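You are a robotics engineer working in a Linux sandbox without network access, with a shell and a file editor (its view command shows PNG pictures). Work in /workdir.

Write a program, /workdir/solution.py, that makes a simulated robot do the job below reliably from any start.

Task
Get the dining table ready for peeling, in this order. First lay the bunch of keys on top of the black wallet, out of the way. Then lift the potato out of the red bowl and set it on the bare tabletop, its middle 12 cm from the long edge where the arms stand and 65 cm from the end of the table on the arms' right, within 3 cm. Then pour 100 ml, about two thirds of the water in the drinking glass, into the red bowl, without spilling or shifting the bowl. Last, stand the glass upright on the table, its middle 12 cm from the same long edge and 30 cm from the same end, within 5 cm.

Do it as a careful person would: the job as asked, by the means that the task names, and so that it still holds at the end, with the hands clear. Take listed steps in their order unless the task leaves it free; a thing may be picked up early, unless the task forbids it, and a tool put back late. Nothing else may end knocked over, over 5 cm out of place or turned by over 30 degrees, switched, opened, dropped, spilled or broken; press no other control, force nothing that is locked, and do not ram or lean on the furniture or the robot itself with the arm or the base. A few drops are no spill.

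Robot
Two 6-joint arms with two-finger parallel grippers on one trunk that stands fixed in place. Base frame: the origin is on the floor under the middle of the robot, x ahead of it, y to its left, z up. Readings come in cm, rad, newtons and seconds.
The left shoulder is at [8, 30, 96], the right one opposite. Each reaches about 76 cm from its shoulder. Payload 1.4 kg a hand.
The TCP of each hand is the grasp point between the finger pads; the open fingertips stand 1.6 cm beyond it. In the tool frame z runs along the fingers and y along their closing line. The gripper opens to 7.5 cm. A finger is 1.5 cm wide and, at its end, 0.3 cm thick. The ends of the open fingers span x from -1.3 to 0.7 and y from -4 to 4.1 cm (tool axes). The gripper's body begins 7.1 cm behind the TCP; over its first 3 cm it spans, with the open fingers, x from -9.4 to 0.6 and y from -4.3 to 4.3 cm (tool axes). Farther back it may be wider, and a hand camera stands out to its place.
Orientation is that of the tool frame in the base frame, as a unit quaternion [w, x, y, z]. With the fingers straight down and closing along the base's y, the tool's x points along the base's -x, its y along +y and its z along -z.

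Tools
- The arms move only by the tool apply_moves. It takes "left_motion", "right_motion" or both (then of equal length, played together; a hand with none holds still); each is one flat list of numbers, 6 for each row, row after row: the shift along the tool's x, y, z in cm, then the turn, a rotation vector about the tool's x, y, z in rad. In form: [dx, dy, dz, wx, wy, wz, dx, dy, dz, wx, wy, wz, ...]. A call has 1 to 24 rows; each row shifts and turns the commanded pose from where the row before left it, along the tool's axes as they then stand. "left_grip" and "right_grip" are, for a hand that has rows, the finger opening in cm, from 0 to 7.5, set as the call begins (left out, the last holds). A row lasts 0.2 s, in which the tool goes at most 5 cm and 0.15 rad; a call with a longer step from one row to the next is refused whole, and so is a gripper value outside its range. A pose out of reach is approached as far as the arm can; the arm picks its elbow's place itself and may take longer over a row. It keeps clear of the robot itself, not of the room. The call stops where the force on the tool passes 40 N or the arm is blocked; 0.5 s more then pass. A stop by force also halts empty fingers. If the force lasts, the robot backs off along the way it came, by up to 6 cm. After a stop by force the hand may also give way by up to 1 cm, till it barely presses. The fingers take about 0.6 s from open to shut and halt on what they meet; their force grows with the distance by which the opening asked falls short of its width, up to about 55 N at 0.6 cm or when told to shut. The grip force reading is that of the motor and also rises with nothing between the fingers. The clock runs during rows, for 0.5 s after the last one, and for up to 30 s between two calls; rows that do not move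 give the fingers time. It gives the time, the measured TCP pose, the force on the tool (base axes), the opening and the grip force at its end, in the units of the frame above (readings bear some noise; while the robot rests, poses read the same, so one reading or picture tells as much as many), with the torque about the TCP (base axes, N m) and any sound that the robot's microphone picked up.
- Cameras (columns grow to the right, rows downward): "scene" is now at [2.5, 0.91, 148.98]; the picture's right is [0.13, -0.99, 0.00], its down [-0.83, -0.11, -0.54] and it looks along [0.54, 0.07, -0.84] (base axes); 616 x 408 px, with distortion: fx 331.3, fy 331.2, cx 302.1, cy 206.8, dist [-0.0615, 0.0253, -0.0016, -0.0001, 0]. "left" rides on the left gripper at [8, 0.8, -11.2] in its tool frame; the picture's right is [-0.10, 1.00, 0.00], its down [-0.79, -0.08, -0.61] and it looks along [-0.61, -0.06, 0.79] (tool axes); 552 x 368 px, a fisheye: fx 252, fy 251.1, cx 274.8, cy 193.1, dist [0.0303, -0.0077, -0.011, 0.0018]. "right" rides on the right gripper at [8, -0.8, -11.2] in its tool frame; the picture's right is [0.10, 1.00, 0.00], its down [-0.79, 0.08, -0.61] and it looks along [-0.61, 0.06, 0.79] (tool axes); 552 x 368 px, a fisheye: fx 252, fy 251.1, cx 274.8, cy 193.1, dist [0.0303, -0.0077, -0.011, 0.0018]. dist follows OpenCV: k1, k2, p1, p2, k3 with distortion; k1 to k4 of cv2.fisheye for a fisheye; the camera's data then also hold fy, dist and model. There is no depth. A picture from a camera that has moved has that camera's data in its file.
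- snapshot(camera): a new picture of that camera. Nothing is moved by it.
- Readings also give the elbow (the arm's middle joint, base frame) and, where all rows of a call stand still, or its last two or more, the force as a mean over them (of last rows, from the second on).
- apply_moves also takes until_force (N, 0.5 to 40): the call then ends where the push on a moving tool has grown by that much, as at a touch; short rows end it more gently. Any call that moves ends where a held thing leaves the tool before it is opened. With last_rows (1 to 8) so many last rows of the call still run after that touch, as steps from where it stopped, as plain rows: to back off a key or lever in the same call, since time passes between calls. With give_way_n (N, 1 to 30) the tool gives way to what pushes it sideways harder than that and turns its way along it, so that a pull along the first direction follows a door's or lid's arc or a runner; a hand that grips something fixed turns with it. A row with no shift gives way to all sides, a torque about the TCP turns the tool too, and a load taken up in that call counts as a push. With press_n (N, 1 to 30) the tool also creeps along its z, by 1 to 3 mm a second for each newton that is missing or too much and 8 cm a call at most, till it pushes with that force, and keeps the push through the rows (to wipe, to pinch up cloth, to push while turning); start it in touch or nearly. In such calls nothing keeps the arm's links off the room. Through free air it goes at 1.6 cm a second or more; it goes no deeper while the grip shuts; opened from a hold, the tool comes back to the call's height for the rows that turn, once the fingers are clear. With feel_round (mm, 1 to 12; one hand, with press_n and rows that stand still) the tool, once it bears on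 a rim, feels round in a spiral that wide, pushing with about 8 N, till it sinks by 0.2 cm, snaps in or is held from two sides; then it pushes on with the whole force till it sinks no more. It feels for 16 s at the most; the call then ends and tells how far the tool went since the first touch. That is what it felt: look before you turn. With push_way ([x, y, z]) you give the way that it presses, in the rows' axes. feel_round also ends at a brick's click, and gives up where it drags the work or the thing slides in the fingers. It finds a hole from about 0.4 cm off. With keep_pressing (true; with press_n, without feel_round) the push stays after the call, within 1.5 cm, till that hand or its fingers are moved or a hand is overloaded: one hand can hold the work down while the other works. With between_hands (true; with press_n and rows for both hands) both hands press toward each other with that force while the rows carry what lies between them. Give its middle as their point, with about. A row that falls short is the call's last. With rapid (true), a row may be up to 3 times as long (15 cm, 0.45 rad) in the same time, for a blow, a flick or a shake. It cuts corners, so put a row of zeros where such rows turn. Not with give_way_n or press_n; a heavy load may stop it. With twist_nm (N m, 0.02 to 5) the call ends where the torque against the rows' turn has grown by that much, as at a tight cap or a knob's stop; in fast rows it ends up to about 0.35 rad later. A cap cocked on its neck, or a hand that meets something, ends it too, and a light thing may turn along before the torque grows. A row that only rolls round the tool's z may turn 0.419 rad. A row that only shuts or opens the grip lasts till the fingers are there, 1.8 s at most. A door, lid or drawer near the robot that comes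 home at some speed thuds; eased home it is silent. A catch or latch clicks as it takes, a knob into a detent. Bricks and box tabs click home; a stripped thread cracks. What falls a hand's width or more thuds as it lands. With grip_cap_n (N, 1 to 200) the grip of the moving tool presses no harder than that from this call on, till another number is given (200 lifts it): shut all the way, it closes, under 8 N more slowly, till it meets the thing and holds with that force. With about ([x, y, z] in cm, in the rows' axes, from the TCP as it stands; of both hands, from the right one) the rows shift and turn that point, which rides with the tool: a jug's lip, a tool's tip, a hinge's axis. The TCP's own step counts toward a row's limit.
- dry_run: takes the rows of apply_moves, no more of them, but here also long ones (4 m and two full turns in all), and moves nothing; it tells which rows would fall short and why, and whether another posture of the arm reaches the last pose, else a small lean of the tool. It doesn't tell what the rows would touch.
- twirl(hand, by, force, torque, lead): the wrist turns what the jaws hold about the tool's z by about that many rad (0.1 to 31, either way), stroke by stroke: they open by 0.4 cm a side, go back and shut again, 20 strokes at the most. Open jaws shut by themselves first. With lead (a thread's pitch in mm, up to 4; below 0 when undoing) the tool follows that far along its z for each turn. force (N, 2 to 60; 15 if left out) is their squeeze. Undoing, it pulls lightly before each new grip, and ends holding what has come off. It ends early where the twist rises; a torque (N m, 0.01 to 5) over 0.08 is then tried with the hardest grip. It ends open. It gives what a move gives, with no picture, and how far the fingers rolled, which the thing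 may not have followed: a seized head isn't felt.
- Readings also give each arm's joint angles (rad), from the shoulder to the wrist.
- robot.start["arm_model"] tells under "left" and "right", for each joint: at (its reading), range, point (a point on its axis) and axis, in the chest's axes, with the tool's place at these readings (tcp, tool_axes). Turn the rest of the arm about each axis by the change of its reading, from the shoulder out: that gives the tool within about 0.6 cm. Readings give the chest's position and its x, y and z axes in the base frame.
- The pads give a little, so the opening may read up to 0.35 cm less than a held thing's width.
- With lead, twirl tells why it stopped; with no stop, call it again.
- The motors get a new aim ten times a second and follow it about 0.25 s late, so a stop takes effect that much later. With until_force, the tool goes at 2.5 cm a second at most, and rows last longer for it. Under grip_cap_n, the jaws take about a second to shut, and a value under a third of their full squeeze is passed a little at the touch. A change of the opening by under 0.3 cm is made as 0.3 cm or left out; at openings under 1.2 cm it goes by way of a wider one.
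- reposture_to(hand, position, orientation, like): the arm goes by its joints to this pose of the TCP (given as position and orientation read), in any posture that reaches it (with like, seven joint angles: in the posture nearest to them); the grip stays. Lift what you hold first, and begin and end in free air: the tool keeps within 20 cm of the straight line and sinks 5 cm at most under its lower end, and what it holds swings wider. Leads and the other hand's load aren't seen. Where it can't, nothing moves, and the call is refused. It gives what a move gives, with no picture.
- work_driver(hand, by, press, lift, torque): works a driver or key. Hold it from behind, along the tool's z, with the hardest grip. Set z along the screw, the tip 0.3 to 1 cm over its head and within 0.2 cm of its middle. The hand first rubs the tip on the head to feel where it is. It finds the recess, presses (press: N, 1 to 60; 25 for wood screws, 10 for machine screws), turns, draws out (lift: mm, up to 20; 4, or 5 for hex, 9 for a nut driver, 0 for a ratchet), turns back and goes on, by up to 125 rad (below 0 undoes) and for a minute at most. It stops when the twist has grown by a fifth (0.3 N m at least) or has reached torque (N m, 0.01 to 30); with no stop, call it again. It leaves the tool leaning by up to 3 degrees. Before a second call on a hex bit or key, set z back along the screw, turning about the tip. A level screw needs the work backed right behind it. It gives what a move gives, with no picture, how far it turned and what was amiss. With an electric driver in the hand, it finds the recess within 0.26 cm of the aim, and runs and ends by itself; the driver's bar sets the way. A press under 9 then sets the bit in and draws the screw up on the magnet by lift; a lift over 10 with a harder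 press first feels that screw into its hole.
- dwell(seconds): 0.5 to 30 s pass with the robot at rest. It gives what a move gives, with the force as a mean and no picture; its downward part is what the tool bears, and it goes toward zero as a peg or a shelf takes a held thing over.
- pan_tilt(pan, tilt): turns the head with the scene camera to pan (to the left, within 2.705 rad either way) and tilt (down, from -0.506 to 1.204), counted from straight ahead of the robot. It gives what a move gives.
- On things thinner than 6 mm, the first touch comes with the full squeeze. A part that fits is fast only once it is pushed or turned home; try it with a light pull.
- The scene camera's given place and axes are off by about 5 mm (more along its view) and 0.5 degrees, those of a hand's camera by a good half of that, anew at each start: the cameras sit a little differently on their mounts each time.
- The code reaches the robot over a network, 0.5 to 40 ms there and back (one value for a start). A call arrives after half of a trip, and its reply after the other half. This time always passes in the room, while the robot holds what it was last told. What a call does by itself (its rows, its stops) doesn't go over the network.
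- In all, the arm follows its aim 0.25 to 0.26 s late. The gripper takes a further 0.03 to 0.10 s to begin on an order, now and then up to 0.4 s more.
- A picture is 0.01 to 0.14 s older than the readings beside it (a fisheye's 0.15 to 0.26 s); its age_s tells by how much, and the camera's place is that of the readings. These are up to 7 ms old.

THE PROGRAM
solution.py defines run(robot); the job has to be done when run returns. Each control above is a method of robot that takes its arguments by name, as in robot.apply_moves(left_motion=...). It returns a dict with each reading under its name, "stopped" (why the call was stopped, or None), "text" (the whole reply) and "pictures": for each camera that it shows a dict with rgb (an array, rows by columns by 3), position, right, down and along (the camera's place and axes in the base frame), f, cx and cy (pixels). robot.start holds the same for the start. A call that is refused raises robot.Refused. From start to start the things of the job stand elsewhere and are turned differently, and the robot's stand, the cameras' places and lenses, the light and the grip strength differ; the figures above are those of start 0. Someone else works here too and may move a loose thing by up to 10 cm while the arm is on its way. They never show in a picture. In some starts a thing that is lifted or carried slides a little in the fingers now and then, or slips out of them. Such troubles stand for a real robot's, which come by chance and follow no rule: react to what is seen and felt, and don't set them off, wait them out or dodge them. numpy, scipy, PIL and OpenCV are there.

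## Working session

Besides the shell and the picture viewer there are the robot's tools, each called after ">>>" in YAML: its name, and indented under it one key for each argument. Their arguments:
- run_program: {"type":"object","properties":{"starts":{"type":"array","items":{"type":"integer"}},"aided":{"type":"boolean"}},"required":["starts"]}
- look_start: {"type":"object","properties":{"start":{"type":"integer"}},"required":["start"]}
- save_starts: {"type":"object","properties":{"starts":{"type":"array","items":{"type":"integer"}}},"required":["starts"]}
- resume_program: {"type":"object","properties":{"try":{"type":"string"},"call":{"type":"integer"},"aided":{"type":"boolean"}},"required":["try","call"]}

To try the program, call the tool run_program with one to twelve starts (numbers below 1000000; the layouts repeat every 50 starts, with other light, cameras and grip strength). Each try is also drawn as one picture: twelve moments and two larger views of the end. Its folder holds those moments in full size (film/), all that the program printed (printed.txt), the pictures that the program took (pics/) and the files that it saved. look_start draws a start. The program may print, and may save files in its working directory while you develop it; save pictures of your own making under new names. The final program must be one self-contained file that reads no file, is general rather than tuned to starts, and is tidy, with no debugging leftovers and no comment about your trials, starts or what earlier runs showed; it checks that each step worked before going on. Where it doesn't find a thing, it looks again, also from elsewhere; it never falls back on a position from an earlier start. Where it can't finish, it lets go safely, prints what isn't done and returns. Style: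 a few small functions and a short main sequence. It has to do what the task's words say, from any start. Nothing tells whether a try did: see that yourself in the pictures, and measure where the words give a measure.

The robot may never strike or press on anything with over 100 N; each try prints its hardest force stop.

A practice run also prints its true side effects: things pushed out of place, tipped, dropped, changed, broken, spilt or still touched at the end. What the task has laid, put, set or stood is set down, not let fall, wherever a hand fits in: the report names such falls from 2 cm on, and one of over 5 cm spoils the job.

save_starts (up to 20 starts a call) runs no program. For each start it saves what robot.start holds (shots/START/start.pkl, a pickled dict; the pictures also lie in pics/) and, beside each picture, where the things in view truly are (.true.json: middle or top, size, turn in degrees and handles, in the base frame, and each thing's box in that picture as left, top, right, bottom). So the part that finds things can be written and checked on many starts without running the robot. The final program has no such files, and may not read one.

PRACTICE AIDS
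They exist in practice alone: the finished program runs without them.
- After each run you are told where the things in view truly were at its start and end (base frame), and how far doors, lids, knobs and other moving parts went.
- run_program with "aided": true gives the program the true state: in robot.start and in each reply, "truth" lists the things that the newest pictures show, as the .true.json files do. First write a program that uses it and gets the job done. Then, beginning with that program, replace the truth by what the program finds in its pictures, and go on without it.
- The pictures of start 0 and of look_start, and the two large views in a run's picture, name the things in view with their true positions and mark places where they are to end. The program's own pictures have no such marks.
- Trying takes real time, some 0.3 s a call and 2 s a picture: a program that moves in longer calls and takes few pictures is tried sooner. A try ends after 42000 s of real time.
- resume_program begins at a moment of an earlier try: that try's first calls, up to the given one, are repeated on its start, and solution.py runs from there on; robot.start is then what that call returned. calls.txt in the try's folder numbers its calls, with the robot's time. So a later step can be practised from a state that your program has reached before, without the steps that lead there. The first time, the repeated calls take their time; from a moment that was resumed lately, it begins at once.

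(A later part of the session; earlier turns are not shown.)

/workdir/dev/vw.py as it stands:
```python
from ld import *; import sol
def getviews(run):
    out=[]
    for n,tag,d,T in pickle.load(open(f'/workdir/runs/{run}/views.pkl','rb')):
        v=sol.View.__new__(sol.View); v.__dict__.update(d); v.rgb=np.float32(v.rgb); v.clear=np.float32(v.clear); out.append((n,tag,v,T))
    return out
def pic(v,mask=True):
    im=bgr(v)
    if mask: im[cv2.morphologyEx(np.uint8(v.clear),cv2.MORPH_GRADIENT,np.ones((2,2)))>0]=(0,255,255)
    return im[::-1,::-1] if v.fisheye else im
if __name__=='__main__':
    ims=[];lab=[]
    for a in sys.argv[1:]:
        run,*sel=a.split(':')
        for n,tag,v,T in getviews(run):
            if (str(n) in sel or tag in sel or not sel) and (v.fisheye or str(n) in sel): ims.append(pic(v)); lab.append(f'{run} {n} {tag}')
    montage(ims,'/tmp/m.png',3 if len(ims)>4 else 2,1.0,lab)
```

```bash
cd /workdir/dev; cat p3_arm.py; cat dbg.py
```

```text
# ---------------------------------------------------------------- the arms

JOINTS = [0, 1, 3, 4, 5, 6]                  # the third reading is no joint
LOOSE = [0, 4, 5, 6]                         # joints whose readings are off, and by about how much
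LOOSE_BY = np.radians([0.4, 4, 1.5, 4])
STICKING = np.radians([0.2, 0.6, 0, 0.35, 0.35, 0.25, 0.25])    # how far each joint trails its aim
PARKED = np.array([-1.2, 0.1, 0, 1.5, 0.9, 1.57, 0])
ELBOW, BENT = 3, 1.0                         # with less bend than this in its elbow the arm swings easily
OPEN = 7.5
CLEAR = 18.0                                 # at this height over the table the hand clears everything
FINGER_TIP = np.array([0.7, 0, 1.6])         # the corner that touches first, in tool axes
FINGER_EDGES = np.array([np.linspace(a, b, 16) for a, b in (
    ((-4.22, 3.75, -4), (-1.58, 3.75, 0.3)), ((0.7, 4.02, 1.5), (0.7, 4.36, -0.8)), ((0.7, 4.36, -0.8), (0.7, 5.7, -4.2)))])
FINGER_BODY = np.array([(0.9, 0, 1.9), (-1.6, 0, 1.9), (0.9, 0.6, 1.9), (0.9, 2.6, -4.5), (0.9, 2.8, -6.5), (-5.5, 0, -6.5)])


def hand_axes(heading, pitch):
    """Tool axes with the fingers along a heading, pitched down, and closing level."""
    return Rotation.from_euler("ZY", [heading, np.pi / 2 + pitch]).as_matrix()


def eased(count):
    share = np.linspace(0, 1, count + 1)
    return share * share * (3 - 2 * share)


class Arm:
    """One arm. All poses are true ones: the joint offsets found so far are taken into account."""

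    def __init__(self, robot, side):
        self.robot, self.side, self.state = robot, side, robot.start
        model, chest = robot.start["arm_model"][side], np.array(robot.start["chest position"])
        self.home, self.limits = np.array(model["at"]), np.array(model["range"])
        self.hinges, self.pivots = np.array(model["axis"]), model["point"] + chest
        self.home_tool = model["tcp"] + chest, turn(turn_of(np.transpose(model["tool_axes"])))
        self.offsets, self.lead, self.sightings = np.zeros(7), np.zeros(7), []
        self.mount = self.eye = self.load = None

    def read(self, name):
        return np.array(self.state[f"{self.side}_{name}"])

    def chain(self, joints):
        """Tool position and axes, and each joint's pivot and hinge, by the arm's model."""
        spin, shift, pivots, hinges = np.eye(3), np.zeros(3), [], []
        for step, pivot, hinge in zip(turn(self.hinges * (joints - self.home)[:, None]), self.pivots, self.hinges):
            pivots.append(spin @ pivot + shift)
            hinges.append(spin @ hinge)
            spin, shift = spin @ step, shift + spin @ (pivot - step @ pivot)
        return spin @ self.home_tool[0] + shift, spin @ self.home_tool[1], np.array(pivots), np.array(hinges)

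    def drift(self):
        """The offsets turn the hand everywhere, but leave its position right in the home posture."""
        return self.chain(self.home + self.offsets)[0] - self.home_tool[0]

    def pose(self):
        position, axes = self.chain(self.read("joint angles") + self.offsets)[:2]
        return position - self.drift(), axes

    def joints_for(self, position, axes, joints=None):
        """The joint readings at a pose, or None where it is out of reach."""
        joints, goal = np.array(self.home if joints is None else joints), position + self.drift()
        for _ in range(40):
            at, now, pivots, hinges = self.chain(joints + self.offsets)
            miss = np.r_[goal - at, 20 * turn_of(axes @ now.T)]
            if norm(miss) < 0.005:
                return joints
            rates = np.c_[np.cross(hinges, at - pivots), 20 * hinges][JOINTS]
            step = np.linalg.solve(rates @ rates.T + 0.3 * np.eye(6), rates @ miss)
            joints[JOINTS] = np.clip(joints[JOINTS] + step * min(1, 0.4 / norm(step)),
                                     *(self.limits[JOINTS] + [0.04, -0.04]).T)
        return None

    def bend(self, position, axes):
        """The elbow's angle at a pose; zero where it is out of reach."""
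        joints = self.joints_for(position, axes)
        return 0 if joints is None else joints[ELBOW]

    def bearing(self, point):
        return np.arctan2(point[1] - self.pivots[0, 1], point[0] - self.pivots[0, 0])

    def play(self, postures, grip=None, **options):
        """Go through a list of joint postures, one row each, aiming ahead by the joints' friction."""
        poses = []
        for joints, step in zip(postures, np.diff(postures, axis=0, prepend=postures[:1])):
            self.lead = np.clip(self.lead + 3 * step, -STICKING, STICKING)
            poses.append(self.chain(joints + self.lead)[:2])
        rows = [np.r_[a.T @ (q - p), turn_of(a.T @ b)] for (p, a), (q, b) in zip(poses, poses[1:])]
        if grip is not None:
            options[f"{self.side}_grip"] = float(grip)
        self.state = self.robot.apply_moves(**{f"{self.side}_motion": np.ravel(rows).tolist()}, **options)
        if self.state["stopped"]:
            self.lead = np.zeros(7)
        return self.state["stopped"]

    def travel(self, posture_at, speed=12, spin=0.35, **options):
        """Follow a path of postures (a function of 0..1) at a mean speed in cm/s and rad/s, in gentle calls."""
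        postures = np.array([posture_at(share) for share in np.linspace(0, 1, 9)])
        poses, bends = [self.chain(joints)[:2] for joints in postures], postures[:, ELBOW]
        rows = 40 * max(*(max(norm(q - p) / speed, norm(turn_of(b @ a.T)) / spin)
                          for (p, a), (q, b) in zip(poses, poses[1:])),
                        *abs(np.diff(bends)) / (0.3 * np.minimum(bends[1:], bends[:-1]) ** 2 + 0.05))
        calls = int(rows // 24) + 1
        for call in range(calls):
            shares = (call + eased(max(2, int(np.ceil(rows / calls))))) / calls
            stopped = self.play([posture_at(share) for share in shares], **options)
            if stopped:
                return stopped
        return None

    def swing(self, joints):
        start = self.read("joint angles")
        return self.travel(lambda share: start + share * (joints - start))

    def postures(self, pose_at):
        """The path of postures that merges from where the hand is into a path of poses (both functions of 0..1)."""
        start = self.read("joint angles")

        def on_path(share):
            joints = self.joints_for(*pose_at(share), start)
            if joints is None:
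                raise Failed(f"the {self.side} arm does not reach far enough")
            return joints

        joining = self.joints_for(*pose_at(0), start)
        off = 0 if joining is None else start - joining
        return lambda share: on_path(share) + (1 - share) * off if share else start

    def move(self, position, axes=None, **options):
        here, now = self.pose()
        twist = np.zeros(3) if axes is None else turn_of(axes @ now.T)
        path = self.postures(lambda share: (here + share * (position - here), turn(share * twist) @ now))
        return self.travel(path, **options)

    def settle(self, position, axes, within=0.25, **options):
        """Move, and make up for what the soft joints fall short."""
        for _ in range(5):
            stopped = self.move(position, axes, **options)
            here, now = self.pose()
            if stopped or max(norm(here - position), 12 * norm(turn_of(axes @ now.T))) < within:
                break
        return stopped

    def within_reach(self, position, axes):
        """The position, drawn in toward the shoulder till the elbow is well bent."""
        for back in circle(np.arange(0, 15, 0.5), self.bearing(position), 0):
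            if self.bend(position - back, axes) > BENT:
                return position - back
        raise Failed(f"the {self.side} arm does not reach far enough")

    def rise(self, height, **options):
        """Go up to a height over the table, if the hand is lower."""
        here, axes = self.pose()
        if here[2] < TOP + height - 1:
            return self.move(self.within_reach(xyz(*here[:2], TOP + height), axes), **options)

    def fly(self, position, axes):
        """Go to a pose; if it is not near, by way of a height that clears all the things."""
        if norm((position - self.pose()[0])[:2]) > 4:
            self.rise(CLEAR)
            self.swing(self.joints_for(self.within_reach(xyz(*position[:2], max(position[2], TOP + CLEAR)), axes), axes))
        if self.move(self.within_reach(position, axes), axes):
            raise Failed(f"the {self.side} arm is blocked")

    def park(self):
        if norm(self.read("joint angles") - PARKED) > 0.2:
            self.rise(CLEAR)
            self.swing(PARKED)

    def poise(self, position, axes):
        self.settle(position + 2.2 * UP, axes, within=0.4, speed=5)

    def touch_down(self, position, axes, below, firm=0.45):
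        """From just above, go down till the hand trails its aim by firm cm. Returns how much more it trails."""
        trail = 0
        for height in (1, -below, -below - 0.7, -below - 1.4):
            if self.move(position + height * UP, axes, speed=3):
                return 0
            trail = max(0, trail) + self.pose()[0][2] - position[2] - height
            if trail > firm + 0.45 * (height > 0):
                break
        return max(0, trail - firm)

    def rest(self, seconds):
        self.state = self.robot.dwell(seconds=seconds)

    def grip(self, width, rows=5, **options):
        self.play([self.read("joint angles")] * (rows + 1), width, **options)
        return float(self.read("width"))

    def look(self):
        """A picture from the hand's camera, with the gripper masked out."""
        self.rest(0.5)
        view = View(self.robot.snapshot(camera=self.side)["pictures"][self.side])
        position, axes = self.chain(self.read("joint angles"))[:2]
        view.place, view.axes = axes.T @ (view.place - position), axes.T @ view.axes
        if self.mount is None:
            self.mount = mount_shift(view)
        view.place += self.mount
        for side in (1, -1):
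            view.hide((FINGER_BODY + [0, self.read("width") / 2 - 0.15, 0]) * [1, side, 1], 3)
        view.hide(grid([1.0, -9.4], [-6.3, -3, 0, 3, 6.3], [-5.4, -8, -11]), 3)
        self.eye = view.place, view.axes
        return self.placed(view)

    def placed(self, view):
        position, axes = self.pose()
        view.place, view.axes = position + axes @ self.eye[0], axes @ self.eye[1]
        return view

    def calibrate(self, view):
        """Refit the joint offsets, with the orientation that the room's lines give in one more view."""
        axes = true_axes(view, 4 if len(self.sightings) > 1 else 13) @ self.eye[1].T
        self.sightings.append((self.read("joint angles"), axes))

        def misses(loose):
            self.offsets[LOOSE] = loose
            off = [turn_of(self.chain(joints + self.offsets)[1] @ seen.T) for joints, seen in self.sightings]
            return np.r_[np.ravel(off) / np.radians(0.3), 0.5 * loose / LOOSE_BY]

        self.offsets[LOOSE] = least_squares(misses, self.offsets[LOOSE], loss="soft_l1", x_scale=0.01).x
        return self.placed(view)


def mount_shift(view):
    """How far a hand camera sits off its given place, by the open fingers' outline (view in tool axes)."""
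    edges, shift = np.concatenate([FINGER_EDGES, FINGER_EDGES * [1, -1, 1]]), np.zeros(3)
    for sigma, spread in ((2.5, 0.25), (1.0, 0.1)):
        slopes = view.slopes(GREY, sigma)
        shift = climb(lambda s: abs(view.edge(slopes, edges - s[:, None, None])[0]).mean((1, 2))
                      - 0.1 * np.square(s).sum(1), shift, [spread] * 3, 12)[0]
    return shift




import pickle,time as _t
np.set_printoptions(precision=2,suppress=True,linewidth=170)
NAMES={'keys':'bunch of keys'}
class Rec:
    def __init__(s,robot):
        s.r=robot; s.log=[('start',{},robot.start)]; s.start=robot.start; s.Refused=robot.Refused; s.truth={}; s.note(robot.start); s.views=[]
    def note(s,o): s.truth.update({t['name']:t for t in o.get('truth') or []})
    def __getattr__(s,n):
        def f(**k):
            o=getattr(s.r,n)(**k); s.log.append((n,k,o)); s.note(o)
            if o.get('stopped'): print('   [call',len(s.log)-1,'stopped:',o['stopped'],']')
            if 'sound' in o.get('text','').lower(): print('   [call',len(s.log)-1,[l for l in o['text'].split('\n') if 'sound' in l.lower()],']')
            return o
        return f
    def save(s): pickle.dump(s.log,open('log.pkl','wb')); pickle.dump(s.views,open('views.pkl','wb'))
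REC=[None]
def N(): return len(REC[0].log)-1
def show(a,tag=''):
    p,R=a.pose(); print(N(),tag,a.side,'t',a.state['time'],'at',p,'ypr',Rotation.from_matrix(R@hand_axes(0,0).T).as_euler('ZYX',degrees=True),'w',a.read('width'),a.read('gripper_force'))
def keep(view,tag):
    d=dict(view.__dict__); d['rgb']=np.uint8(d['rgb']); d['clear']=np.uint8(d['clear']); REC[0].views.append((N(),tag,d,dict(REC[0].truth)))
def _wrapfind(cls):
    f=cls.find
    def g(s,view,lo,hi):
        p,q=f(s,view,lo,hi); t=REC[0].truth.get(NAMES.get(s.name,s.name))
        e=np.r_[p[:2]-t['centre'][:2],p[2]-79,(np.degrees(p[3])-t['yaw']+90)%180-90] if t else p
        if view.fisheye or s is BOWL and N()>90 or q<s.sure[0]+.1 and s is not KEYS_ON_WALLET or (t and q>s.sure[0] and norm(e[:2])>1.2): print(N(),'  hand' if view.fisheye else '  head',s.name,'q %.2f'%q,e,'at',p[:2])
        if view.fisheye or s is BOWL: keep(view,s.name)
        return p,q
    cls.find=g
_wrapfind(Sketch); _wrapfind(Solid)
def _trace(name,after):
    f=globals()[name]
    def g(*a,**k):
        o=f(*a,**k); after(o,*a); return o
    globals()[name]=g
_trace('water_level',lambda o,*a:print(N(),'  level %.2f q %.2f ml %.1f'%(*o,water_held(o[0]))))
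_trace('find_table',lambda o,*a:print(N(),'table',o[0]-(np.array(REC[0].truth['dining table']['top'])-[41,70,0] if REC[0].truth else 0),'%.2f'%o[1]))
_trace('set_down',lambda o,sc,arm,*a:print(N(),'set down at',a[0]))
_hv=Scene.hand_view
def hv(s,arm):
    v=_hv(s,arm)
    if arm.load and arm.load.thing is GLASS: keep(v,'held'); REC[0].views[-1][2].update(hand=arm.pose(),load=(arm.load.foot,arm.load.axes))
    return v
Scene.hand_view=hv
def _hg(o,view,foot,axes):
    t=REC[0].truth.get('glass'); print(N(),'  held slide',o[0],'q %.2f'%o[1],'tilt %.1f'%np.degrees(np.arccos(axes[2,2])),*([t['tilt'],'err',foot+axes@(o[0]+5.5*UP)-t['centre']] if t else []))
_trace('held_glass',_hg)
_trace('pouring_path',lambda o,sc,arm:print(N(),'path',np.round(o.args[2:],2),'elbow %.2f'%arm.bend(*o(1.4)),'foot',arm.load.foot))
_take=take
def take(scene,arm,thing,foot,*a):
    t=REC[0].truth.get(NAMES.get(thing.name,thing.name)); p,A=arm.pose()
    try: _take(scene,arm,thing,foot,*a)
    finally: print(N(),'took',thing.name,arm.side,'tcp-truth',p-t['centre'] if t else p,'then',arm.pose()[0]-p,'w',arm.read('width'),'pitch %.0f'%np.degrees(-np.arcsin(A[2,2])),*(['delta %.0f'%((t['yaw']-np.degrees(heading_of(A)))%360)] if t else []))
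_run=run
def run(robot):
    robot=REC[0]=Rec(robot); t=_t.process_time()
    try: _run(robot)
    finally: robot.save(); print('calls',N(),'cpu %.0f'%(_t.process_time()-t))
```

```bash
cd /workdir/dev; cat p4_job.py
```

```text
# ---------------------------------------------------------------- the scene

HEAD_AIMS = ((0.0, 0.3), (0.35, 0.95), (-0.5, 0.95), (0.0, 0.85))
HAND_HULL = np.concatenate([np.linspace(a, b, 5) * [1, side, 1] for side in (1, -1) for a, b in (
    ((0.7, 4.1, 1.6), (0.7, 6.3, -6)), ((0.7, 6.3, -7), (0.7, 0, -7)), ((3, 3.5, -9), (10.2, 3.5, -12.3)),
    ((10.2, 0, -12.3), (4, 3.5, -24)))])


def hull_of(thing, margin=0.0):
    heights = np.array([[-margin], [thing.height + margin]])
    return circle(thing.radius + margin, np.arange(0, 6.3, 0.3), heights).reshape(-1, 3)


class Scene:
    """The two arms, the table, and where each thing on it was last seen."""

    def __init__(self, robot):
        self.robot, self.left, self.right = robot, Arm(robot, "left"), Arm(robot, "right")
        self.corner, self.head_lean, self.head_drop = None, np.eye(3), 0.0
        self.poses, self.fallen, self.water_at_first, self.water = {}, set(), None, None

    def head_view(self, pan, tilt):
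        self.robot.pan_tilt(pan=pan, tilt=tilt)
        self.robot.dwell(seconds=0.5)
        view = View(self.robot.snapshot(camera="scene")["pictures"]["scene"])
        view.place, view.axes = view.place - self.head_drop * UP, view.axes @ self.head_lean
        return view

    def measure_table(self):
        """Find the table's corner, and with it the errors of the head camera's mount."""
        views = [self.head_view(*aim) for aim in HEAD_AIMS]
        lean = turn(np.median([turn_of(view.axes.T @ true_axes(view, 3)) for view in views], 0))
        for view in views:
            view.axes = view.axes @ lean
        corner, fit = find_table(views)
        if fit < 0.2:
            raise Failed("the table is not in sight")
        self.corner, self.head_lean, self.head_drop = corner[:2], lean, corner[2] - TOP

    def find(self, view, thing, near=None, within=20, looks=None):
        """Search the part of the table that the arms reach, or round a spot. Notes the pose if the thing is there."""
        low, high = self.corner + 1, np.array([82, self.corner[1] + TABLE_LENGTH - 1])
        if near is not None:
            low, high = np.maximum(low, near[:2] - within), np.minimum(high, near[:2] + within)
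        looks = looks or thing
        pose, score = looks.find(view, low, high)
        if score > looks.sure[view.fisheye]:
            self.poses[thing] = pose
        return score > looks.sure[view.fisheye]

    def lookouts(self):
        """Views of the table, each with the spot round which to search it: the head's first, then the hands'."""
        for aim in HEAD_AIMS[:0:-1]:
            yield self.head_view(*aim), None
        for arm, out in ((self.left, 1), (self.right, -1)):
            self.wake(arm)
            for y in (10 * out, 38 * out):
                arm.fly(xyz(self.corner[0] - 2, y, TOP + 20), hand_axes(0, 1.05))
                yield self.hand_view(arm), np.array([self.corner[0] + 15, y])
            arm.park()

    def survey(self, needed):
        """Park the arms and find the things anew, looking from elsewhere for needed ones. Returns those not found."""
        self.left.park()
        self.right.park()
        if self.corner is None:
            self.measure_table()
        missing = [BOWL, POTATO, WALLET, KEYS, GLASS]
        for view, near in self.lookouts():
            for thing in list(missing):
                if thing is GLASS:
                    self.hide_things(view, {WALLET, BOWL} - set(missing))
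                laid = thing is KEYS and WALLET in self.poses
                if (laid and self.find(view, KEYS, self.poses[WALLET], 5, KEYS_ON_WALLET)
                        or self.find(view, thing, near)):
                    missing.remove(thing)
            if not needed.intersection(missing):
                break
        self.left.park()
        self.right.park()
        return needed.intersection(missing)

    def hide_things(self, view, things, margin=2):
        for thing in set(things) & set(self.poses):
            view.hide(self.place(thing) + hull_of(thing, 0.3), margin)

    def place(self, thing):
        return xyz(*self.poses[thing][:2], TOP)

    def apart(self, thing, point):
        return norm(self.poses[thing][:2] - point[:2])

    def goal(self, from_edge, from_end):
        return xyz(*(self.corner + [from_edge, from_end]), TOP)

    def wake(self, arm):
        """Before its first use, an arm looks at the room from two poses to learn its joint offsets."""
        out = np.sign(arm.pivots[0, 1])
        for x, y, heading, pitch in ((36, 26, 0, 0.7), (38, 20, -0.44, 0.87))[len(arm.sightings):]:
            arm.swing(arm.joints_for(xyz(x, out * y, TOP + 24), hand_axes(out * heading, pitch)))
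            arm.calibrate(arm.look())

    def hand_view(self, arm):
        """A picture from the hand, with what it holds masked out; it also refines the joint offsets."""
        view = arm.look()
        if arm.load:
            view.hide(arm.load.hull(*arm.pose()), 3)
        room = copy.deepcopy(view)
        self.hide_things(room, self.poses, 6)
        arm.calibrate(room)
        return arm.placed(view)

    def confirms(self, view, thing, within=2.0):
        """Find a thing again in a view from the hand, and tell whether it is still about where it was."""
        before = self.poses[thing]
        return self.find(view, thing, before, 13) and self.apart(thing, before) < within

    def gap(self, arm, position, axes, ignored=()):
        """How near a pose brings the hand, or its load, to the things."""
        points, gaps = position + HAND_HULL @ axes.T, [np.inf]
        if arm.load:
            points = np.r_[points, arm.load.hull(position, axes)]
        for thing in set(self.poses) - set(ignored):
            offsets = points - self.place(thing)
            gaps.append(np.maximum(norm(offsets[:, :2]) - thing.radius, offsets[:, 2] - thing.height).min())
        return min(gaps)

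    def choose(self, arm, options, ignored=()):
        """Of some (cost, position, axes), the cheapest pose that the arm reaches with room round the hand."""
        costs = [cost + 3 * max(0, 2 - self.gap(arm, *pose, ignored)) ** 2 for cost, *pose in options]
        best, lowest = None, np.inf
        for index in np.argsort(costs):
            if costs[index] > lowest:
                break
            position, axes = options[index][1:]
            bend = min(arm.bend(position + circle(0.5, arm.bearing(position), up), axes) for up in (-2, 2.5))
            cost = costs[index] + 10 * max(0, BENT - bend) ** 2
            if bend > 0.4 and cost < lowest:
                best, lowest = (position, axes), cost
        if best is None:
            raise Failed(f"the {arm.side} arm does not reach far enough")
        return best

    def able_arm(self, point, plan):
        """The arm nearer to a point, or else the other, if it can do what a plan asks."""
        for arm in sorted((self.left, self.right), key=lambda arm: norm(point - arm.pivots[0])):
            self.wake(arm)
            with contextlib.suppress(Failed):
                plan(arm)
                return arm
            arm.park()
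        raise Failed("neither arm reaches far enough")

    def close_in(self, arm, thing, plan, back, up, pitch=None):
        """Hover behind a planned pose and look, if need be from aside too. Returns the pose and the view."""
        for aside, farther in ((0, 0), (0, 0), (0.4, 3), (-0.4, 3), (0, 5)):
            position, axes = plan(arm)
            heading = heading_of(axes) + aside
            arm.fly(position - circle(back + farther, heading, -up - farther),
                    hand_axes(heading, pitch or -np.arcsin(axes[2, 2])))
            view = self.hand_view(arm)
            if self.confirms(view, thing):
                return *plan(arm), view
        raise Failed(f"the hand's camera does not find the {thing.name}")


# ---------------------------------------------------------------- holding and setting down

def heading_of(axes):
    return np.arctan2(-axes[0, 1], axes[1, 1])


def off_line(angle):
    """The angle between two lines, within a quarter turn."""
    return (angle + np.pi / 2) % np.pi - np.pi / 2


class Load:
    """What a hand holds: its foot and its axes in tool axes, and a bare spot where it could be left."""

    def __init__(self, thing, foot, axes, refuge):
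        self.thing, self.foot, self.axes, self.refuge = thing, foot, axes, refuge

    def hull(self, position, axes):
        return position + (self.foot + hull_of(self.thing, 0.3) @ self.axes.T) @ axes.T

    def hand_pose(self, foot, axes):
        """The hand's pose that gives the load this pose."""
        return foot - axes @ self.axes.T @ self.foot, axes @ self.axes.T


def reach_round(arm, thing, start, position, axes, opening=OPEN):
    """Line up at a start, and move the open fingers from there round a thing."""
    arm.settle(start, axes, within=0.35, grip=opening)
    if arm.move(position, axes, speed=5) or norm(arm.pose()[0] - position) > 1.6:
        raise Failed(f"the fingers do not get round the {thing.name}")
    if norm(arm.pose()[0] - position) > 0.5:
        arm.move(position, axes)
    arm.rest(1.5)


def take(scene, arm, thing, foot, forces, refuge):
    """Shut the fingers on a thing, with one force after the other. A round thing slides to their middle."""
    for force in forces:
        arm.grip(0, 5, grip_cap_n=force)
    position, axes = arm.pose()
    centring = 1 if thing is KEYS else [1, 0, 1]
    arm.load = Load(thing, axes.T @ (foot - position) * centring, axes.T @ turn(heading_of(axes) * UP), refuge)
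    del scene.poses[thing]
    scene.fallen.discard(thing)
    check_hold(arm)


def holds(arm):
    return arm.load and arm.read("width") > 0.1 + 0.3 * arm.load.thing.height and arm.read("gripper_force") > 2


def check_hold(arm):
    if not holds(arm):
        raise Failed(f"the hand does not hold the {arm.load.thing.name}")


def lift(arm, height):
    """Raise the load till its foot is that high over the table."""
    position, axes = arm.pose()
    position[2] = TOP + height - (axes @ arm.load.foot)[2]
    arm.settle(arm.within_reach(position, axes), axes, within=0.7, speed=5)
    check_hold(arm)


def carry(arm, position, axes):
    stopped = arm.move(arm.within_reach(position, axes), axes, speed=8, spin=0.25)
    check_hold(arm)
    if stopped:
        raise Failed(f"carrying the {arm.load.thing.name} is stopped: {stopped}")


def ferry(scene, arm, position, axes):
    """Carry the load over to above a pose, as low as the things on the way allow."""
    here, now = arm.pose()
    way = [(here + share * (position - here), turn(share * turn_of(axes @ now.T)) @ now)
           for share in np.linspace(0, 1, 12)]
    for height in np.arange(2.5, 13, 0.5):
        z = TOP + height - (axes @ arm.load.foot)[2]
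        if z > position[2] + 2 and min(scene.gap(arm, xyz(*p[:2], z), a) for p, a in way) > 1.3:
            break
    if abs(z - here[2]) > 0.7:
        lift(arm, height)
    carry(arm, xyz(*position[:2], z), axes)


def landing(scene, arm, goal, slack, ignored=()):
    """The hand's pose that stands its load at a goal, or up to slack beside it."""
    leans = [0] if arm.load.thing is GLASS else [0, 0.05, 0.1]
    options = [(aside ** 2 + 15 * lean + 2 * (x * x + y * y), *arm.load.hand_pose(
        goal + slack * xyz(x, y, 0), turn((arm.bearing(goal) + aside) * UP) @ turn([0, -lean, 0])))
        for aside, lean, x, y in grid(np.arange(-0.75, 0.8, 0.15), leans, *[np.linspace(-1, 1, 5)] * 2)
        if np.hypot(x, y) <= 1]
    return scene.choose(arm, options, ignored)


def set_down(scene, arm, position, axes):
    """Lower the load onto a pose below it till it stands, ease off, open, and draw the hand back."""
    arm.poise(position, axes)
    check_hold(arm)
    excess = arm.touch_down(position, axes, 0.7, firm=1.6 if arm.load.thing is GLASS else 0.45)
    arm.move(arm.pose()[0] + excess * UP, speed=3)
    scene.poses[arm.load.thing] = np.r_[position + axes @ arm.load.foot, 0]
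    release(arm)


def put(scene, arm, goal, slack):
    """Carry the load to a goal on the table, and set it down there or up to slack beside it."""
    ferry(scene, arm, *landing(scene, arm, goal, slack))
    if arm.load.thing is GLASS:
        check_glass(scene, arm)
    set_down(scene, arm, *landing(scene, arm, goal, slack))


def release(arm):
    """Open the fingers, and draw them away: up from a flat thing, back from a tall one."""
    here, axes = arm.pose()
    thing, arm.load = arm.load and arm.load.thing, None
    arm.grip(min(OPEN, arm.read("width") + 2.5))
    arm.move(here + (circle(-9, heading_of(axes), 2) if thing is GLASS else 3 * UP - 4 * axes[:, 2]), speed=5)
    arm.grip(OPEN, 2)


def let_go(scene, arm):
    """After trouble: leave what the hand still holds on a bare spot, and get the hand clear."""
    for slack in (3, 6):
        try:
            if holds(arm):
                put(scene, arm, arm.load.refuge, slack)
        except (Failed, scene.robot.Refused) as trouble:
            print("While setting down:", trouble)
    if arm.load:
        scene.fallen.add(arm.load.thing)
    if arm.load or arm.pose()[0][2] < TOP + GLASS.height:
        release(arm)


# ---------------------------------------------------------------- the keys

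KEY_GRIPS = np.radians([20, 68, 112])        # angles from the fingers to the bunch at which it sits firm
TABLE_MIDDLE = (8, 70)                       # a spot that both arms reach


def keys_grasp(scene, arm):
    keys, yaw = scene.place(KEYS), scene.poses[KEYS][3]
    options = []
    for aside, pitch, short in grid(np.radians(np.arange(-60, 61, 4)), np.radians([42, 38]), [0, 1, 2]):
        axes = hand_axes(arm.bearing(keys) + aside, pitch)
        skew = abs(off_line(yaw - heading_of(axes) - KEY_GRIPS)).min()
        options.append((min(30 * skew ** 2, 4) + 0.7 * aside ** 2 - 8 * pitch + 3 * short,
                        keys - circle(1, yaw, 0) - circle(short, heading_of(axes), 0) - axes @ FINGER_TIP, axes))
    return scene.choose(arm, options, [KEYS])


def keys_landing(scene, arm):
    return landing(scene, arm, scene.place(WALLET) + WALLET.height * UP, 2, [WALLET])


def lay_keys(scene):
    plan = functools.partial(keys_grasp, scene)
    arm = scene.able_arm(scene.place(WALLET), plan)
    position, axes, _ = scene.close_in(arm, KEYS, plan, 5, 11)
    arm.move(position + circle(-1, heading_of(axes), 4), axes)
    arm.poise(position, axes)
    arm.touch_down(position, axes, 0.9)
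    take(scene, arm, KEYS, scene.place(KEYS), (8, 25), scene.goal(*TABLE_MIDDLE))
    for aside in (-7, -7, 7):
        position, axes = keys_landing(scene, arm)
        ferry(scene, arm, position + turn(heading_of(axes) * UP) @ [-1, aside, 0], axes)
        if scene.confirms(scene.hand_view(arm), WALLET):
            return set_down(scene, arm, *keys_landing(scene, arm))
    raise Failed("the hand's camera does not find the wallet")


def keys_are_laid(scene):
    return scene.apart(KEYS, scene.place(WALLET)) < 3.3


# ---------------------------------------------------------------- the potato

POTATO_GOAL = (12, 65)
POTATO_GRIP = 2.4                            # height of the grasp over the potato's underside
BOWL_FLOOR = 0.5
HEAD_DOUBT = 1.1                             # a potato that seems this near the bowl's middle lies in the middle


def potato_grasp(scene, arm, potato, ignored, short):
    """Along the potato, and so far short of its middle."""
    along = arm.bearing(potato) + off_line(scene.poses[POTATO][3] - arm.bearing(potato))
    options = [(20 * aside ** 2 - 8 * pitch + beside ** 2,
                potato + turn(along * UP) @ [-short, short * beside, POTATO_GRIP], hand_axes(along + aside, pitch))
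               for aside, pitch, beside in grid(np.linspace(-0.4, 0.4, 9), [0.77, 0.72, 0.66], [-0.5, 0, 0.5])]
    return scene.choose(arm, options, ignored)


def move_potato(scene):
    """The head camera shows how the potato lies in the bowl, the hand's camera just where the bowl is.

    A potato that lies on the table with no room for the fingers is first drawn free by its end.
    """
    guide, floor = (BOWL, BOWL_FLOOR) if scene.apart(POTATO, scene.place(BOWL)) < 5.5 else (POTATO, 0)
    goal, seen, cramped = scene.goal(*POTATO_GOAL), scene.place(guide), False
    offset = scene.place(POTATO) - seen
    offset = offset * (1 - HEAD_DOUBT / max(norm(offset), HEAD_DOUBT)) + floor * UP

    def plan(arm):
        if scene.apart(guide, seen) > 3:
            raise Failed(f"the {guide.name} has been moved")
        return potato_grasp(scene, arm, scene.place(guide) + offset, [POTATO, guide], 2.5 * cramped)

    arm = scene.able_arm(seen, plan)
    cramped = scene.gap(arm, *plan(arm), [POTATO, guide]) < -0.7 and seen[0] > scene.corner[0] + 10
    position, axes, _ = scene.close_in(arm, guide, plan, 8, 11)
    reach_round(arm, POTATO, position - 5 * axes[:, 2], position, axes, opening=7)
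    take(scene, arm, POTATO, position - POTATO_GRIP * UP, [10 if cramped else 25], goal)
    if cramped:
        arm.move(position - circle(5, heading_of(axes), 0), speed=3)
        release(arm)
    else:
        put(scene, arm, goal, 1.4)


def potato_is_set(scene):
    return POTATO not in scene.fallen and scene.apart(POTATO, scene.goal(*POTATO_GOAL)) < 2.3


# ---------------------------------------------------------------- the glass

POUR, POUR_SHORT = 100.0, 18.0               # ml to pour, and the shortfall that calls for more
WRIST_LAG = 0.033                            # rad by which the loaded wrist ends short of its aim
LINGERING = 20.0                             # ml that still stand above the lip when the glass is taken back
POUR_STROKE = np.r_[eased(14), 1, 1, 1 - 0.6 * np.sin(np.linspace(0, np.pi / 2, 9)[1:])]
GLASS_GOAL = (12, 30)


def glass_grasp(scene, arm):
    """As low on the glass as the hand's camera allows."""
    glass, options = scene.place(GLASS), []
    for aside, pitch in grid(np.arange(-0.9, 1, 0.1), [0.47, 0.42, 0.37, 0.32]):
        axes = hand_axes(arm.bearing(glass) + aside, pitch)
        options.append((2 * aside ** 2 - 10 * pitch, glass + (1.7 - (HAND_HULL @ axes[2]).min()) * UP, axes))
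    return scene.choose(arm, options, [GLASS])


def gauge_water(scene, arm):
    """Look down on the standing glass, and note how much water it holds."""
    for back, up in ((12, 11), (10, 9), (14, 14)):
        view = scene.close_in(arm, GLASS, functools.partial(glass_grasp, scene), back, up, pitch=0.78)[2]
        level, clearness = water_level(view, scene.poses[GLASS])
        if clearness > 0.35:
            scene.water = water_held(level)
            scene.water_at_first = scene.water_at_first or scene.water
            return
    raise Failed("the water's surface does not show")


def pick_glass(scene, arm):
    position, axes, _ = scene.close_in(arm, GLASS, functools.partial(glass_grasp, scene), 9, 3)
    reach_round(arm, GLASS, position - circle(5.5, heading_of(axes), 0), position, axes)
    take(scene, arm, GLASS, scene.place(GLASS), (8, 35), scene.goal(*GLASS_GOAL))
    lift(arm, 2.5)
    check_glass(scene, arm)


def check_glass(scene, arm):
    """See how the glass now sits in the fingers. Returns the view."""
    view, (position, axes), load = scene.hand_view(arm), arm.pose(), arm.load
    whole = copy.copy(view)
    whole.unmask()
    slide, fit = held_glass(whole, position + axes @ load.foot, axes @ load.axes)
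    if fit > 0.25 and norm(slide) > 0.5:
        load.foot = load.foot + load.axes @ slide
    return view


def pouring_pose(load, bowl, heading, way, tilt):
    """The hand's pose with the glass tilted one way (an angle from the heading), and its lip over the bowl."""
    tilted = turn(heading * UP) @ turn(circle(tilt, way + np.pi / 2, 0))
    height = BOWL.height + 2 + (GLASS.height - 1) * np.cos(tilt)
    lip = bowl + circle(-2 - 5 * np.cos(tilt) ** 4, heading + way, height)
    return load.hand_pose(lip - tilted @ circle(GLASS.radius, way, GLASS.height), tilted)


def pouring_path(scene, arm):
    """The hand's pose for each tilt: to the left and, where the arm reaches, ahead, so the water misses the finger."""
    bowl = scene.place(BOWL)
    for way, aside in grid([1.1, 1.25, 1.4, 1.55], [0, 0.15, -0.15]):
        path = functools.partial(pouring_pose, arm.load, bowl, arm.bearing(bowl) + aside, way)
        if min(arm.bend(*path(tilt)) for tilt in (1.4, 1, 0.5, 0)) > 0.85:
            return path
    raise Failed("the bowl is out of reach")


def tipping(arm, path, tilt):
    """The postures that take the glass from its present tilt to another."""
    start = np.arccos(min(1, arm.pose()[1][2] @ arm.load.axes[:, 2]))
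    return arm.postures(lambda share: path(start + share * (tilt - start)))


def wait_by_bowl(scene, arm):
    """Bring the glass beside the bowl, low over the table, and make sure that the bowl is still there."""
    scene.find(scene.head_view(*HEAD_AIMS[-1]), BOWL)
    for aim in HEAD_AIMS[:0:-1]:
        bowl = scene.place(BOWL)
        facing = turn((arm.bearing(bowl) - 0.15) * UP)
        ferry(scene, arm, *arm.load.hand_pose(bowl + facing @ [-5, -15, 0], facing))
        views = scene.head_view(*aim), check_glass(scene, arm)
        if any(scene.find(view, BOWL, bowl, 13) for view in views) and scene.apart(BOWL, bowl) < 2.5:
            return
    raise Failed("the bowl is not in sight")


def pour(scene, arm):
    """Tip the glass and take it back in one brisk stroke, since a trickle would run down its outside."""
    wait_by_bowl(scene, arm)
    if -arm.load.foot @ arm.load.axes[:, 2] > 8:
        raise Failed("the glass has slid too far down in the fingers")
    path = pouring_path(scene, arm)
    lift(arm, BOWL.height + 1)
    carry(arm, *path(0))
    run_up = tilt_to_keep(scene.water) - 0.25
    last = tilt_to_keep(scene.water_at_first - POUR - LINGERING) + WRIST_LAG
    if not (arm.travel(tipping(arm, path, run_up), spin=0.25) or arm.settle(*path(run_up), within=0.5)):
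        stroke = tipping(arm, path, last)
        arm.play([stroke(share) for share in POUR_STROKE])
    arm.travel(tipping(arm, path, 0), spin=0.3)
    check_hold(arm)


def pour_and_stand(scene):
    arm = scene.right
    scene.wake(arm)
    gauge_water(scene, arm)
    if water_is_poured(scene) and glass_is_stood(scene):
        return
    pick_glass(scene, arm)
    if not water_is_poured(scene):
        pour(scene, arm)
    put(scene, arm, scene.goal(*GLASS_GOAL), 3)
    gauge_water(scene, arm)


def water_is_poured(scene):
    return scene.water is not None and scene.water_at_first - scene.water > POUR - POUR_SHORT


def glass_is_stood(scene):
    return GLASS not in scene.fallen and scene.apart(GLASS, scene.goal(*GLASS_GOAL)) < 4.2


# ---------------------------------------------------------------- the job

Step = collections.namedtuple("Step", "name things do is_done")
STEPS = (Step("lay the keys on the wallet", {KEYS, WALLET}, lay_keys, keys_are_laid),
         Step("set the potato on the table", {POTATO, BOWL}, move_potato, potato_is_set),
         Step("pour the water into the bowl", {GLASS, BOWL}, pour_and_stand, water_is_poured),
         Step("stand the glass in its place", {GLASS}, pour_and_stand, glass_is_stood))


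def run(robot):
    scene, to_do = Scene(robot), STEPS
    for attempts_left in range(14, -1, -1):
        try:
            lost = scene.survey(set().union(*(step.things for step in to_do)))
            if lost:
                print("Not found:", ", ".join(thing.name for thing in lost))
                break
            to_do = [step for step in STEPS if not step.is_done(scene)]
            if not (to_do and attempts_left):
                break
            to_do[0].do(scene)
        except (Failed, robot.Refused) as trouble:
            print("Trouble:", trouble)
            let_go(scene, scene.left)
            let_go(scene, scene.right)
    print("Not done: " + "; ".join(step.name for step in to_do) if to_do else "The table is ready.")
```

```bash
cd /workdir/dev; cat k11.py; echo ------; cat x5.py; echo -----; cat x6.py; echo ----; cat k10.py; ls ../runs | tail -20
```

```text
from vw import *
import glob,copy
from sol import *
from multiprocessing import Pool
np.set_printoptions(precision=2,suppress=True,linewidth=170)
D=[]
for a in ('039','040','041'):
  for d in sorted(glob.glob(f'/workdir/runs/{a}*')):
    seen=[]
    for n,t,v,T in getviews(d.split('/')[-1]):
        if (t=='keys' and v.fisheye) or (t=='bowl' and not v.fisheye):
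            k=T['bunch of keys']; key=(v.fisheye,*k['centre'][:2],*np.round(v.place/3),*np.round(v.axes[:,2]*4))
            px=v.project(np.array(k['centre'])[None])[0]
            if key in seen or k['tilt']>90 or sample(v.clear,px[None,None])[0,0]<.5 or v.fisheye and norm(v.place-k['centre'])>36: continue
            seen.append(key); D.append((d.split('/')[-1],n,v,T))
def outside(wallet,points):
    beyond=abs((points-wallet[:3])@turn(wallet[3]*UP))[...,:2]-[5.3,4.4]
    return norm(np.maximum(beyond,0))+np.minimum(beyond.max(-1),0)
W2=Sketch("keys", paint_keys, BLACK, level=2.3, radius=3.7, height=0.7, sure=(0.38, 0.42))
class Keys:
    def __init__(s,lean=1,eps=.002,edge=0,zp=.3): s.lean,s.eps,s.edge,s.zp=lean,eps,edge,zp; s.step=.4
    def likeness(s,view,image,poses,wallet):
        points = poses[:, None, :3] + KEYS.points @ turn(-poses[:, 3:] * UP)
        out=outside(wallet,points); mid=outside(wallet,poses[:,None,:3])
        far=np.maximum(mid+3.3,1)
        points[...,2]+=1.8*np.where(mid<s.edge,1,np.where(mid<3.3,1-out/far if s.lean else 1-mid/far,0))
        seen = sample(image, view.project(points))
        weight, dark, seen = seen[..., 3:4], seen[...,4:], seen[..., :3]
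        total = weight.sum(1, keepdims=True) + 1e-6
        mean=lambda t:(t*weight).sum(1,keepdims=True)/total
        a,b,m=[t-mean(t) for t in (seen,KEYS.tints+dark*(W2.tints-KEYS.tints),dark)]
        a,b=[t-m*mean(t*m)/(mean(m*m)+1e-3) for t in (a,b)]
        ab,aa,bb=[mean(t).sum((1,2)) for t in (a*b,a*a,b*b)]
        return ab / np.sqrt((aa + s.eps) * (bb + s.eps)) * np.minimum(1, 1.3 * weight.mean((1, 2)))
    def find(s,view,low,high,wallet):
        per_cm = view.focal[0] / norm(xyz(*(low + high) / 2, TOP) - view.place)
        u=copy.copy(view); u.clear=np.ones_like(view.clear); u.hide(wallet[:3]+grid([-5.3,5.3],[-4.4,4.4],[0,1.8])@turn(-wallet[3]*UP))
        coarse, fine = [np.dstack([tints(blur(view.rgb, sg)), view.clear,blur(1-u.clear,sg+.5)]) for sg in (max(0.5, k * s.step * per_cm) for k in (0.6, 0.3))]
        xs, ys = [np.arange(a, b, 2 * s.step) for a, b in zip(low, high)]
        pose = best_of(lambda p: s.likeness(view, coarse, p,wallet), grid(xs, ys, [KEYS.level], KEYS.yaws))
        return climb(lambda p: s.likeness(view, fine, p,wallet) - s.zp * (p[:, 2] - KEYS.level) ** 2,pose, [s.step, s.step, 0.3, 0.15])
def one(i,K=None):
    run,n,v,T=D[i]; K=K or KK; k=T['bunch of keys']; c=np.array(k['centre'][:2]); w=np.array(T['wallet']['centre'][:2])
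    wp,wq=WALLET.find(v,w-3,w+3)
    if wq<.4: wp=np.r_[w,79,np.radians(T['wallet']['yaw'])]
    kind='flat' if k['centre'][2]<79.5 else 'on' if k['tilt']<6 and k['centre'][2]>80.9 else 'lean'
    if k['centre'][2]>81.6: return None
    p,q=K.find(v,c-10,c+10,wp); u=copy.deepcopy(v); u.hide(np.array(k['centre'])-.35*UP+hull_of(KEYS,0),0); f=K.find(u,w-12,w+12,wp)[1]
    return v.fisheye,kind,run,n,norm(p[:2]-c),abs((np.degrees(p[3])-k['yaw']+180)%360-180),q,f,wq
if __name__=='__main__':
    KK=Keys(*map(float,sys.argv[1:]))
    with Pool(4) as P: R=[r for r in P.map(one,range(len(D))) if r]
    for fe in (0,1):
        for kind in ('flat','on','lean'):
            S=[r for r in R if r[0]==fe and r[1]==kind]
            if not S: continue
            E=np.array([r[4:] for r in S]); print('hand' if fe else 'head',kind,len(S),'wrong',int(((E[:,0]>2)|(E[:,1]>25)).sum()),'q min/med',E[:,2].min().round(2),np.median(E[:,2]).round(2),'false max',E[:,3].max().round(2),'err med',np.median(E[:,:2],0))
            if kind=='lean' or fe and kind=='on': print('    ',*['%s/%d %.1f %.0f q%.2f;'%(r[2][-3:],*r[3:7]) for r in S])
------

# dev only: drop the keys once near the wallet's edge, and stop when they are laid
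_ferry=ferry; DROPPED=[]
def ferry(scene,arm,position,axes):
    if arm.load.thing is KEYS and not DROPPED:
        DROPPED.append(1); rng=np.random.default_rng(int(1e4*abs(position[0]))%9973); d=rng.uniform(3.5,9)
        position=keys_landing(scene,arm)[0]+circle(d,heading_of(axes)-np.pi/2+rng.uniform(-.7,.5),0)
        _ferry(scene,arm,position,axes); arm.grip(7.5); print(N(),'DROP %.1f'%d,*[(t['name'],t['centre'],t['tilt']) for t in arm.state['truth'] if t['name'] in ('wallet','bunch of keys')])
        arm.grip(0); check_hold(arm)
    _ferry(scene,arm,position,axes)
STEPS=STEPS[:1]
-----

# dev only: repeated key grips with the true pose, to compare squeezes and offsets
def _run(robot):
    global KEY_GRIPS
    sc=Scene(robot); sc.right.park(); arm=sc.left; sc.wake(arm); T=robot.truth
    sc.corner=np.array(T['dining table']['top'][:2])-[41,70]
    for th in (WALLET,BOWL): sc.poses[th]=np.r_[T[th.name]['centre'][:2],79,0]
    rng=np.random.default_rng(int(1e5*abs(arm.offsets[4]))); V=[(8,),(8,14),(8,25),(8,45)]; out=[]
    def spot(far_from):
        for _ in range(500):
            p=sc.goal(rng.uniform(6,14),rng.uniform(62,105))
            if sc.apart(WALLET,p)>15 and sc.apart(BOWL,p)>19 and norm(p-far_from)>8: break
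        return p
    for i in range(20):
        t=T['bunch of keys']; forces=V[(i+int(1e4*abs(arm.offsets[4])))%4]; off=rng.choice([-.4,0,.4])
        if t['tilt']>10 or t['centre'][2]<78 or t['centre'][2]>79.6: print('STOP',t); break
        sc.poses[KEYS]=np.r_[t['centre'][:2],79.5,np.radians(t['yaw'])]; here=sc.place(KEYS); phase='plan'
        try:
            position,axes=keys_grasp(sc,arm); position=position+circle(off,heading_of(axes),0); delta=(t['yaw']-np.degrees(heading_of(axes)))%360
            if i==0: sc.close_in(arm,KEYS,functools.partial(keys_grasp,sc),5,11)
            arm.move(position+circle(-1,heading_of(axes),4),axes); arm.poise(position,axes); arm.touch_down(position,axes,.9)
            phase='take'; w=0; _take(sc,arm,KEYS,here,forces,here); w=float(arm.read('width'))
            phase='lift'; lift(arm,4)
            phase='carry'; a=spot(here); ferry(sc,arm,*landing(sc,arm,a+1.8*UP,1)); arm.rest(1.5)
            b=spot(a); ferry(sc,arm,*landing(sc,arm,b+1.8*UP,1))
            phase='down'; p,A=landing(sc,arm,b,1); S=turn(rng.uniform(-.5,.5)*UP); p,A=b+S@(p-b),S@A
            if arm.bend(p,A)<1: p,A=landing(sc,arm,b,1)
            arm.poise(p,A); check_hold(arm); w2=float(arm.read('width')); phase='ok'; arm.touch_down(p,A,.5)
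        except Failed as e: w2=0
        print('TRIAL',forces[-1],off,'%.0f'%delta,w,w2,phase)
        arm.load=None; arm.grip(7.5); arm.move(arm.pose()[0]+4*UP); robot.snapshot(camera='left') if phase!='ok' else 0
Rec.save=lambda s:None
----
import glob,re,collections,sys
R=[]
for a in sys.argv[1:]:
  for f in sorted(glob.glob(f'/workdir/runs/{a}*/printed.txt')):
    for l in open(f):
        if l.startswith('TRIAL'):
            _,F,off,d,w,w2,ph=l.split()[:7]; d=int(d)
            k=min((20,68,112,160,200,248,292,340),key=lambda a:abs((d-a+180)%360-180))
            R.append((int(F),float(off),k,float(w),ph,f.split('/')[-2]))
def tab(key):
    T=collections.defaultdict(collections.Counter)
    for r in R: T[key(r)][r[4]]+=1
    for k in sorted(T): print(k,'%d/%d'%(T[k]['ok'],sum(T[k].values())),{a:b for a,b in T[k].items() if a!='ok'})
    print()
tab(lambda r:r[0]); tab(lambda r:r[1]); tab(lambda r:(r[2],r[1])); tab(lambda r:(r[2],round(r[3]*1.2)/1.2>4))
041_start152
041_start153
041_start154
041_start155
041_start156
041_start157
041_start160
041_start164
042_start200
042_start201
042_start202
042_start203
042_start204
042_start205
042_start206
042_start207
042_start209
042_start210
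042_start211
042_start213
```

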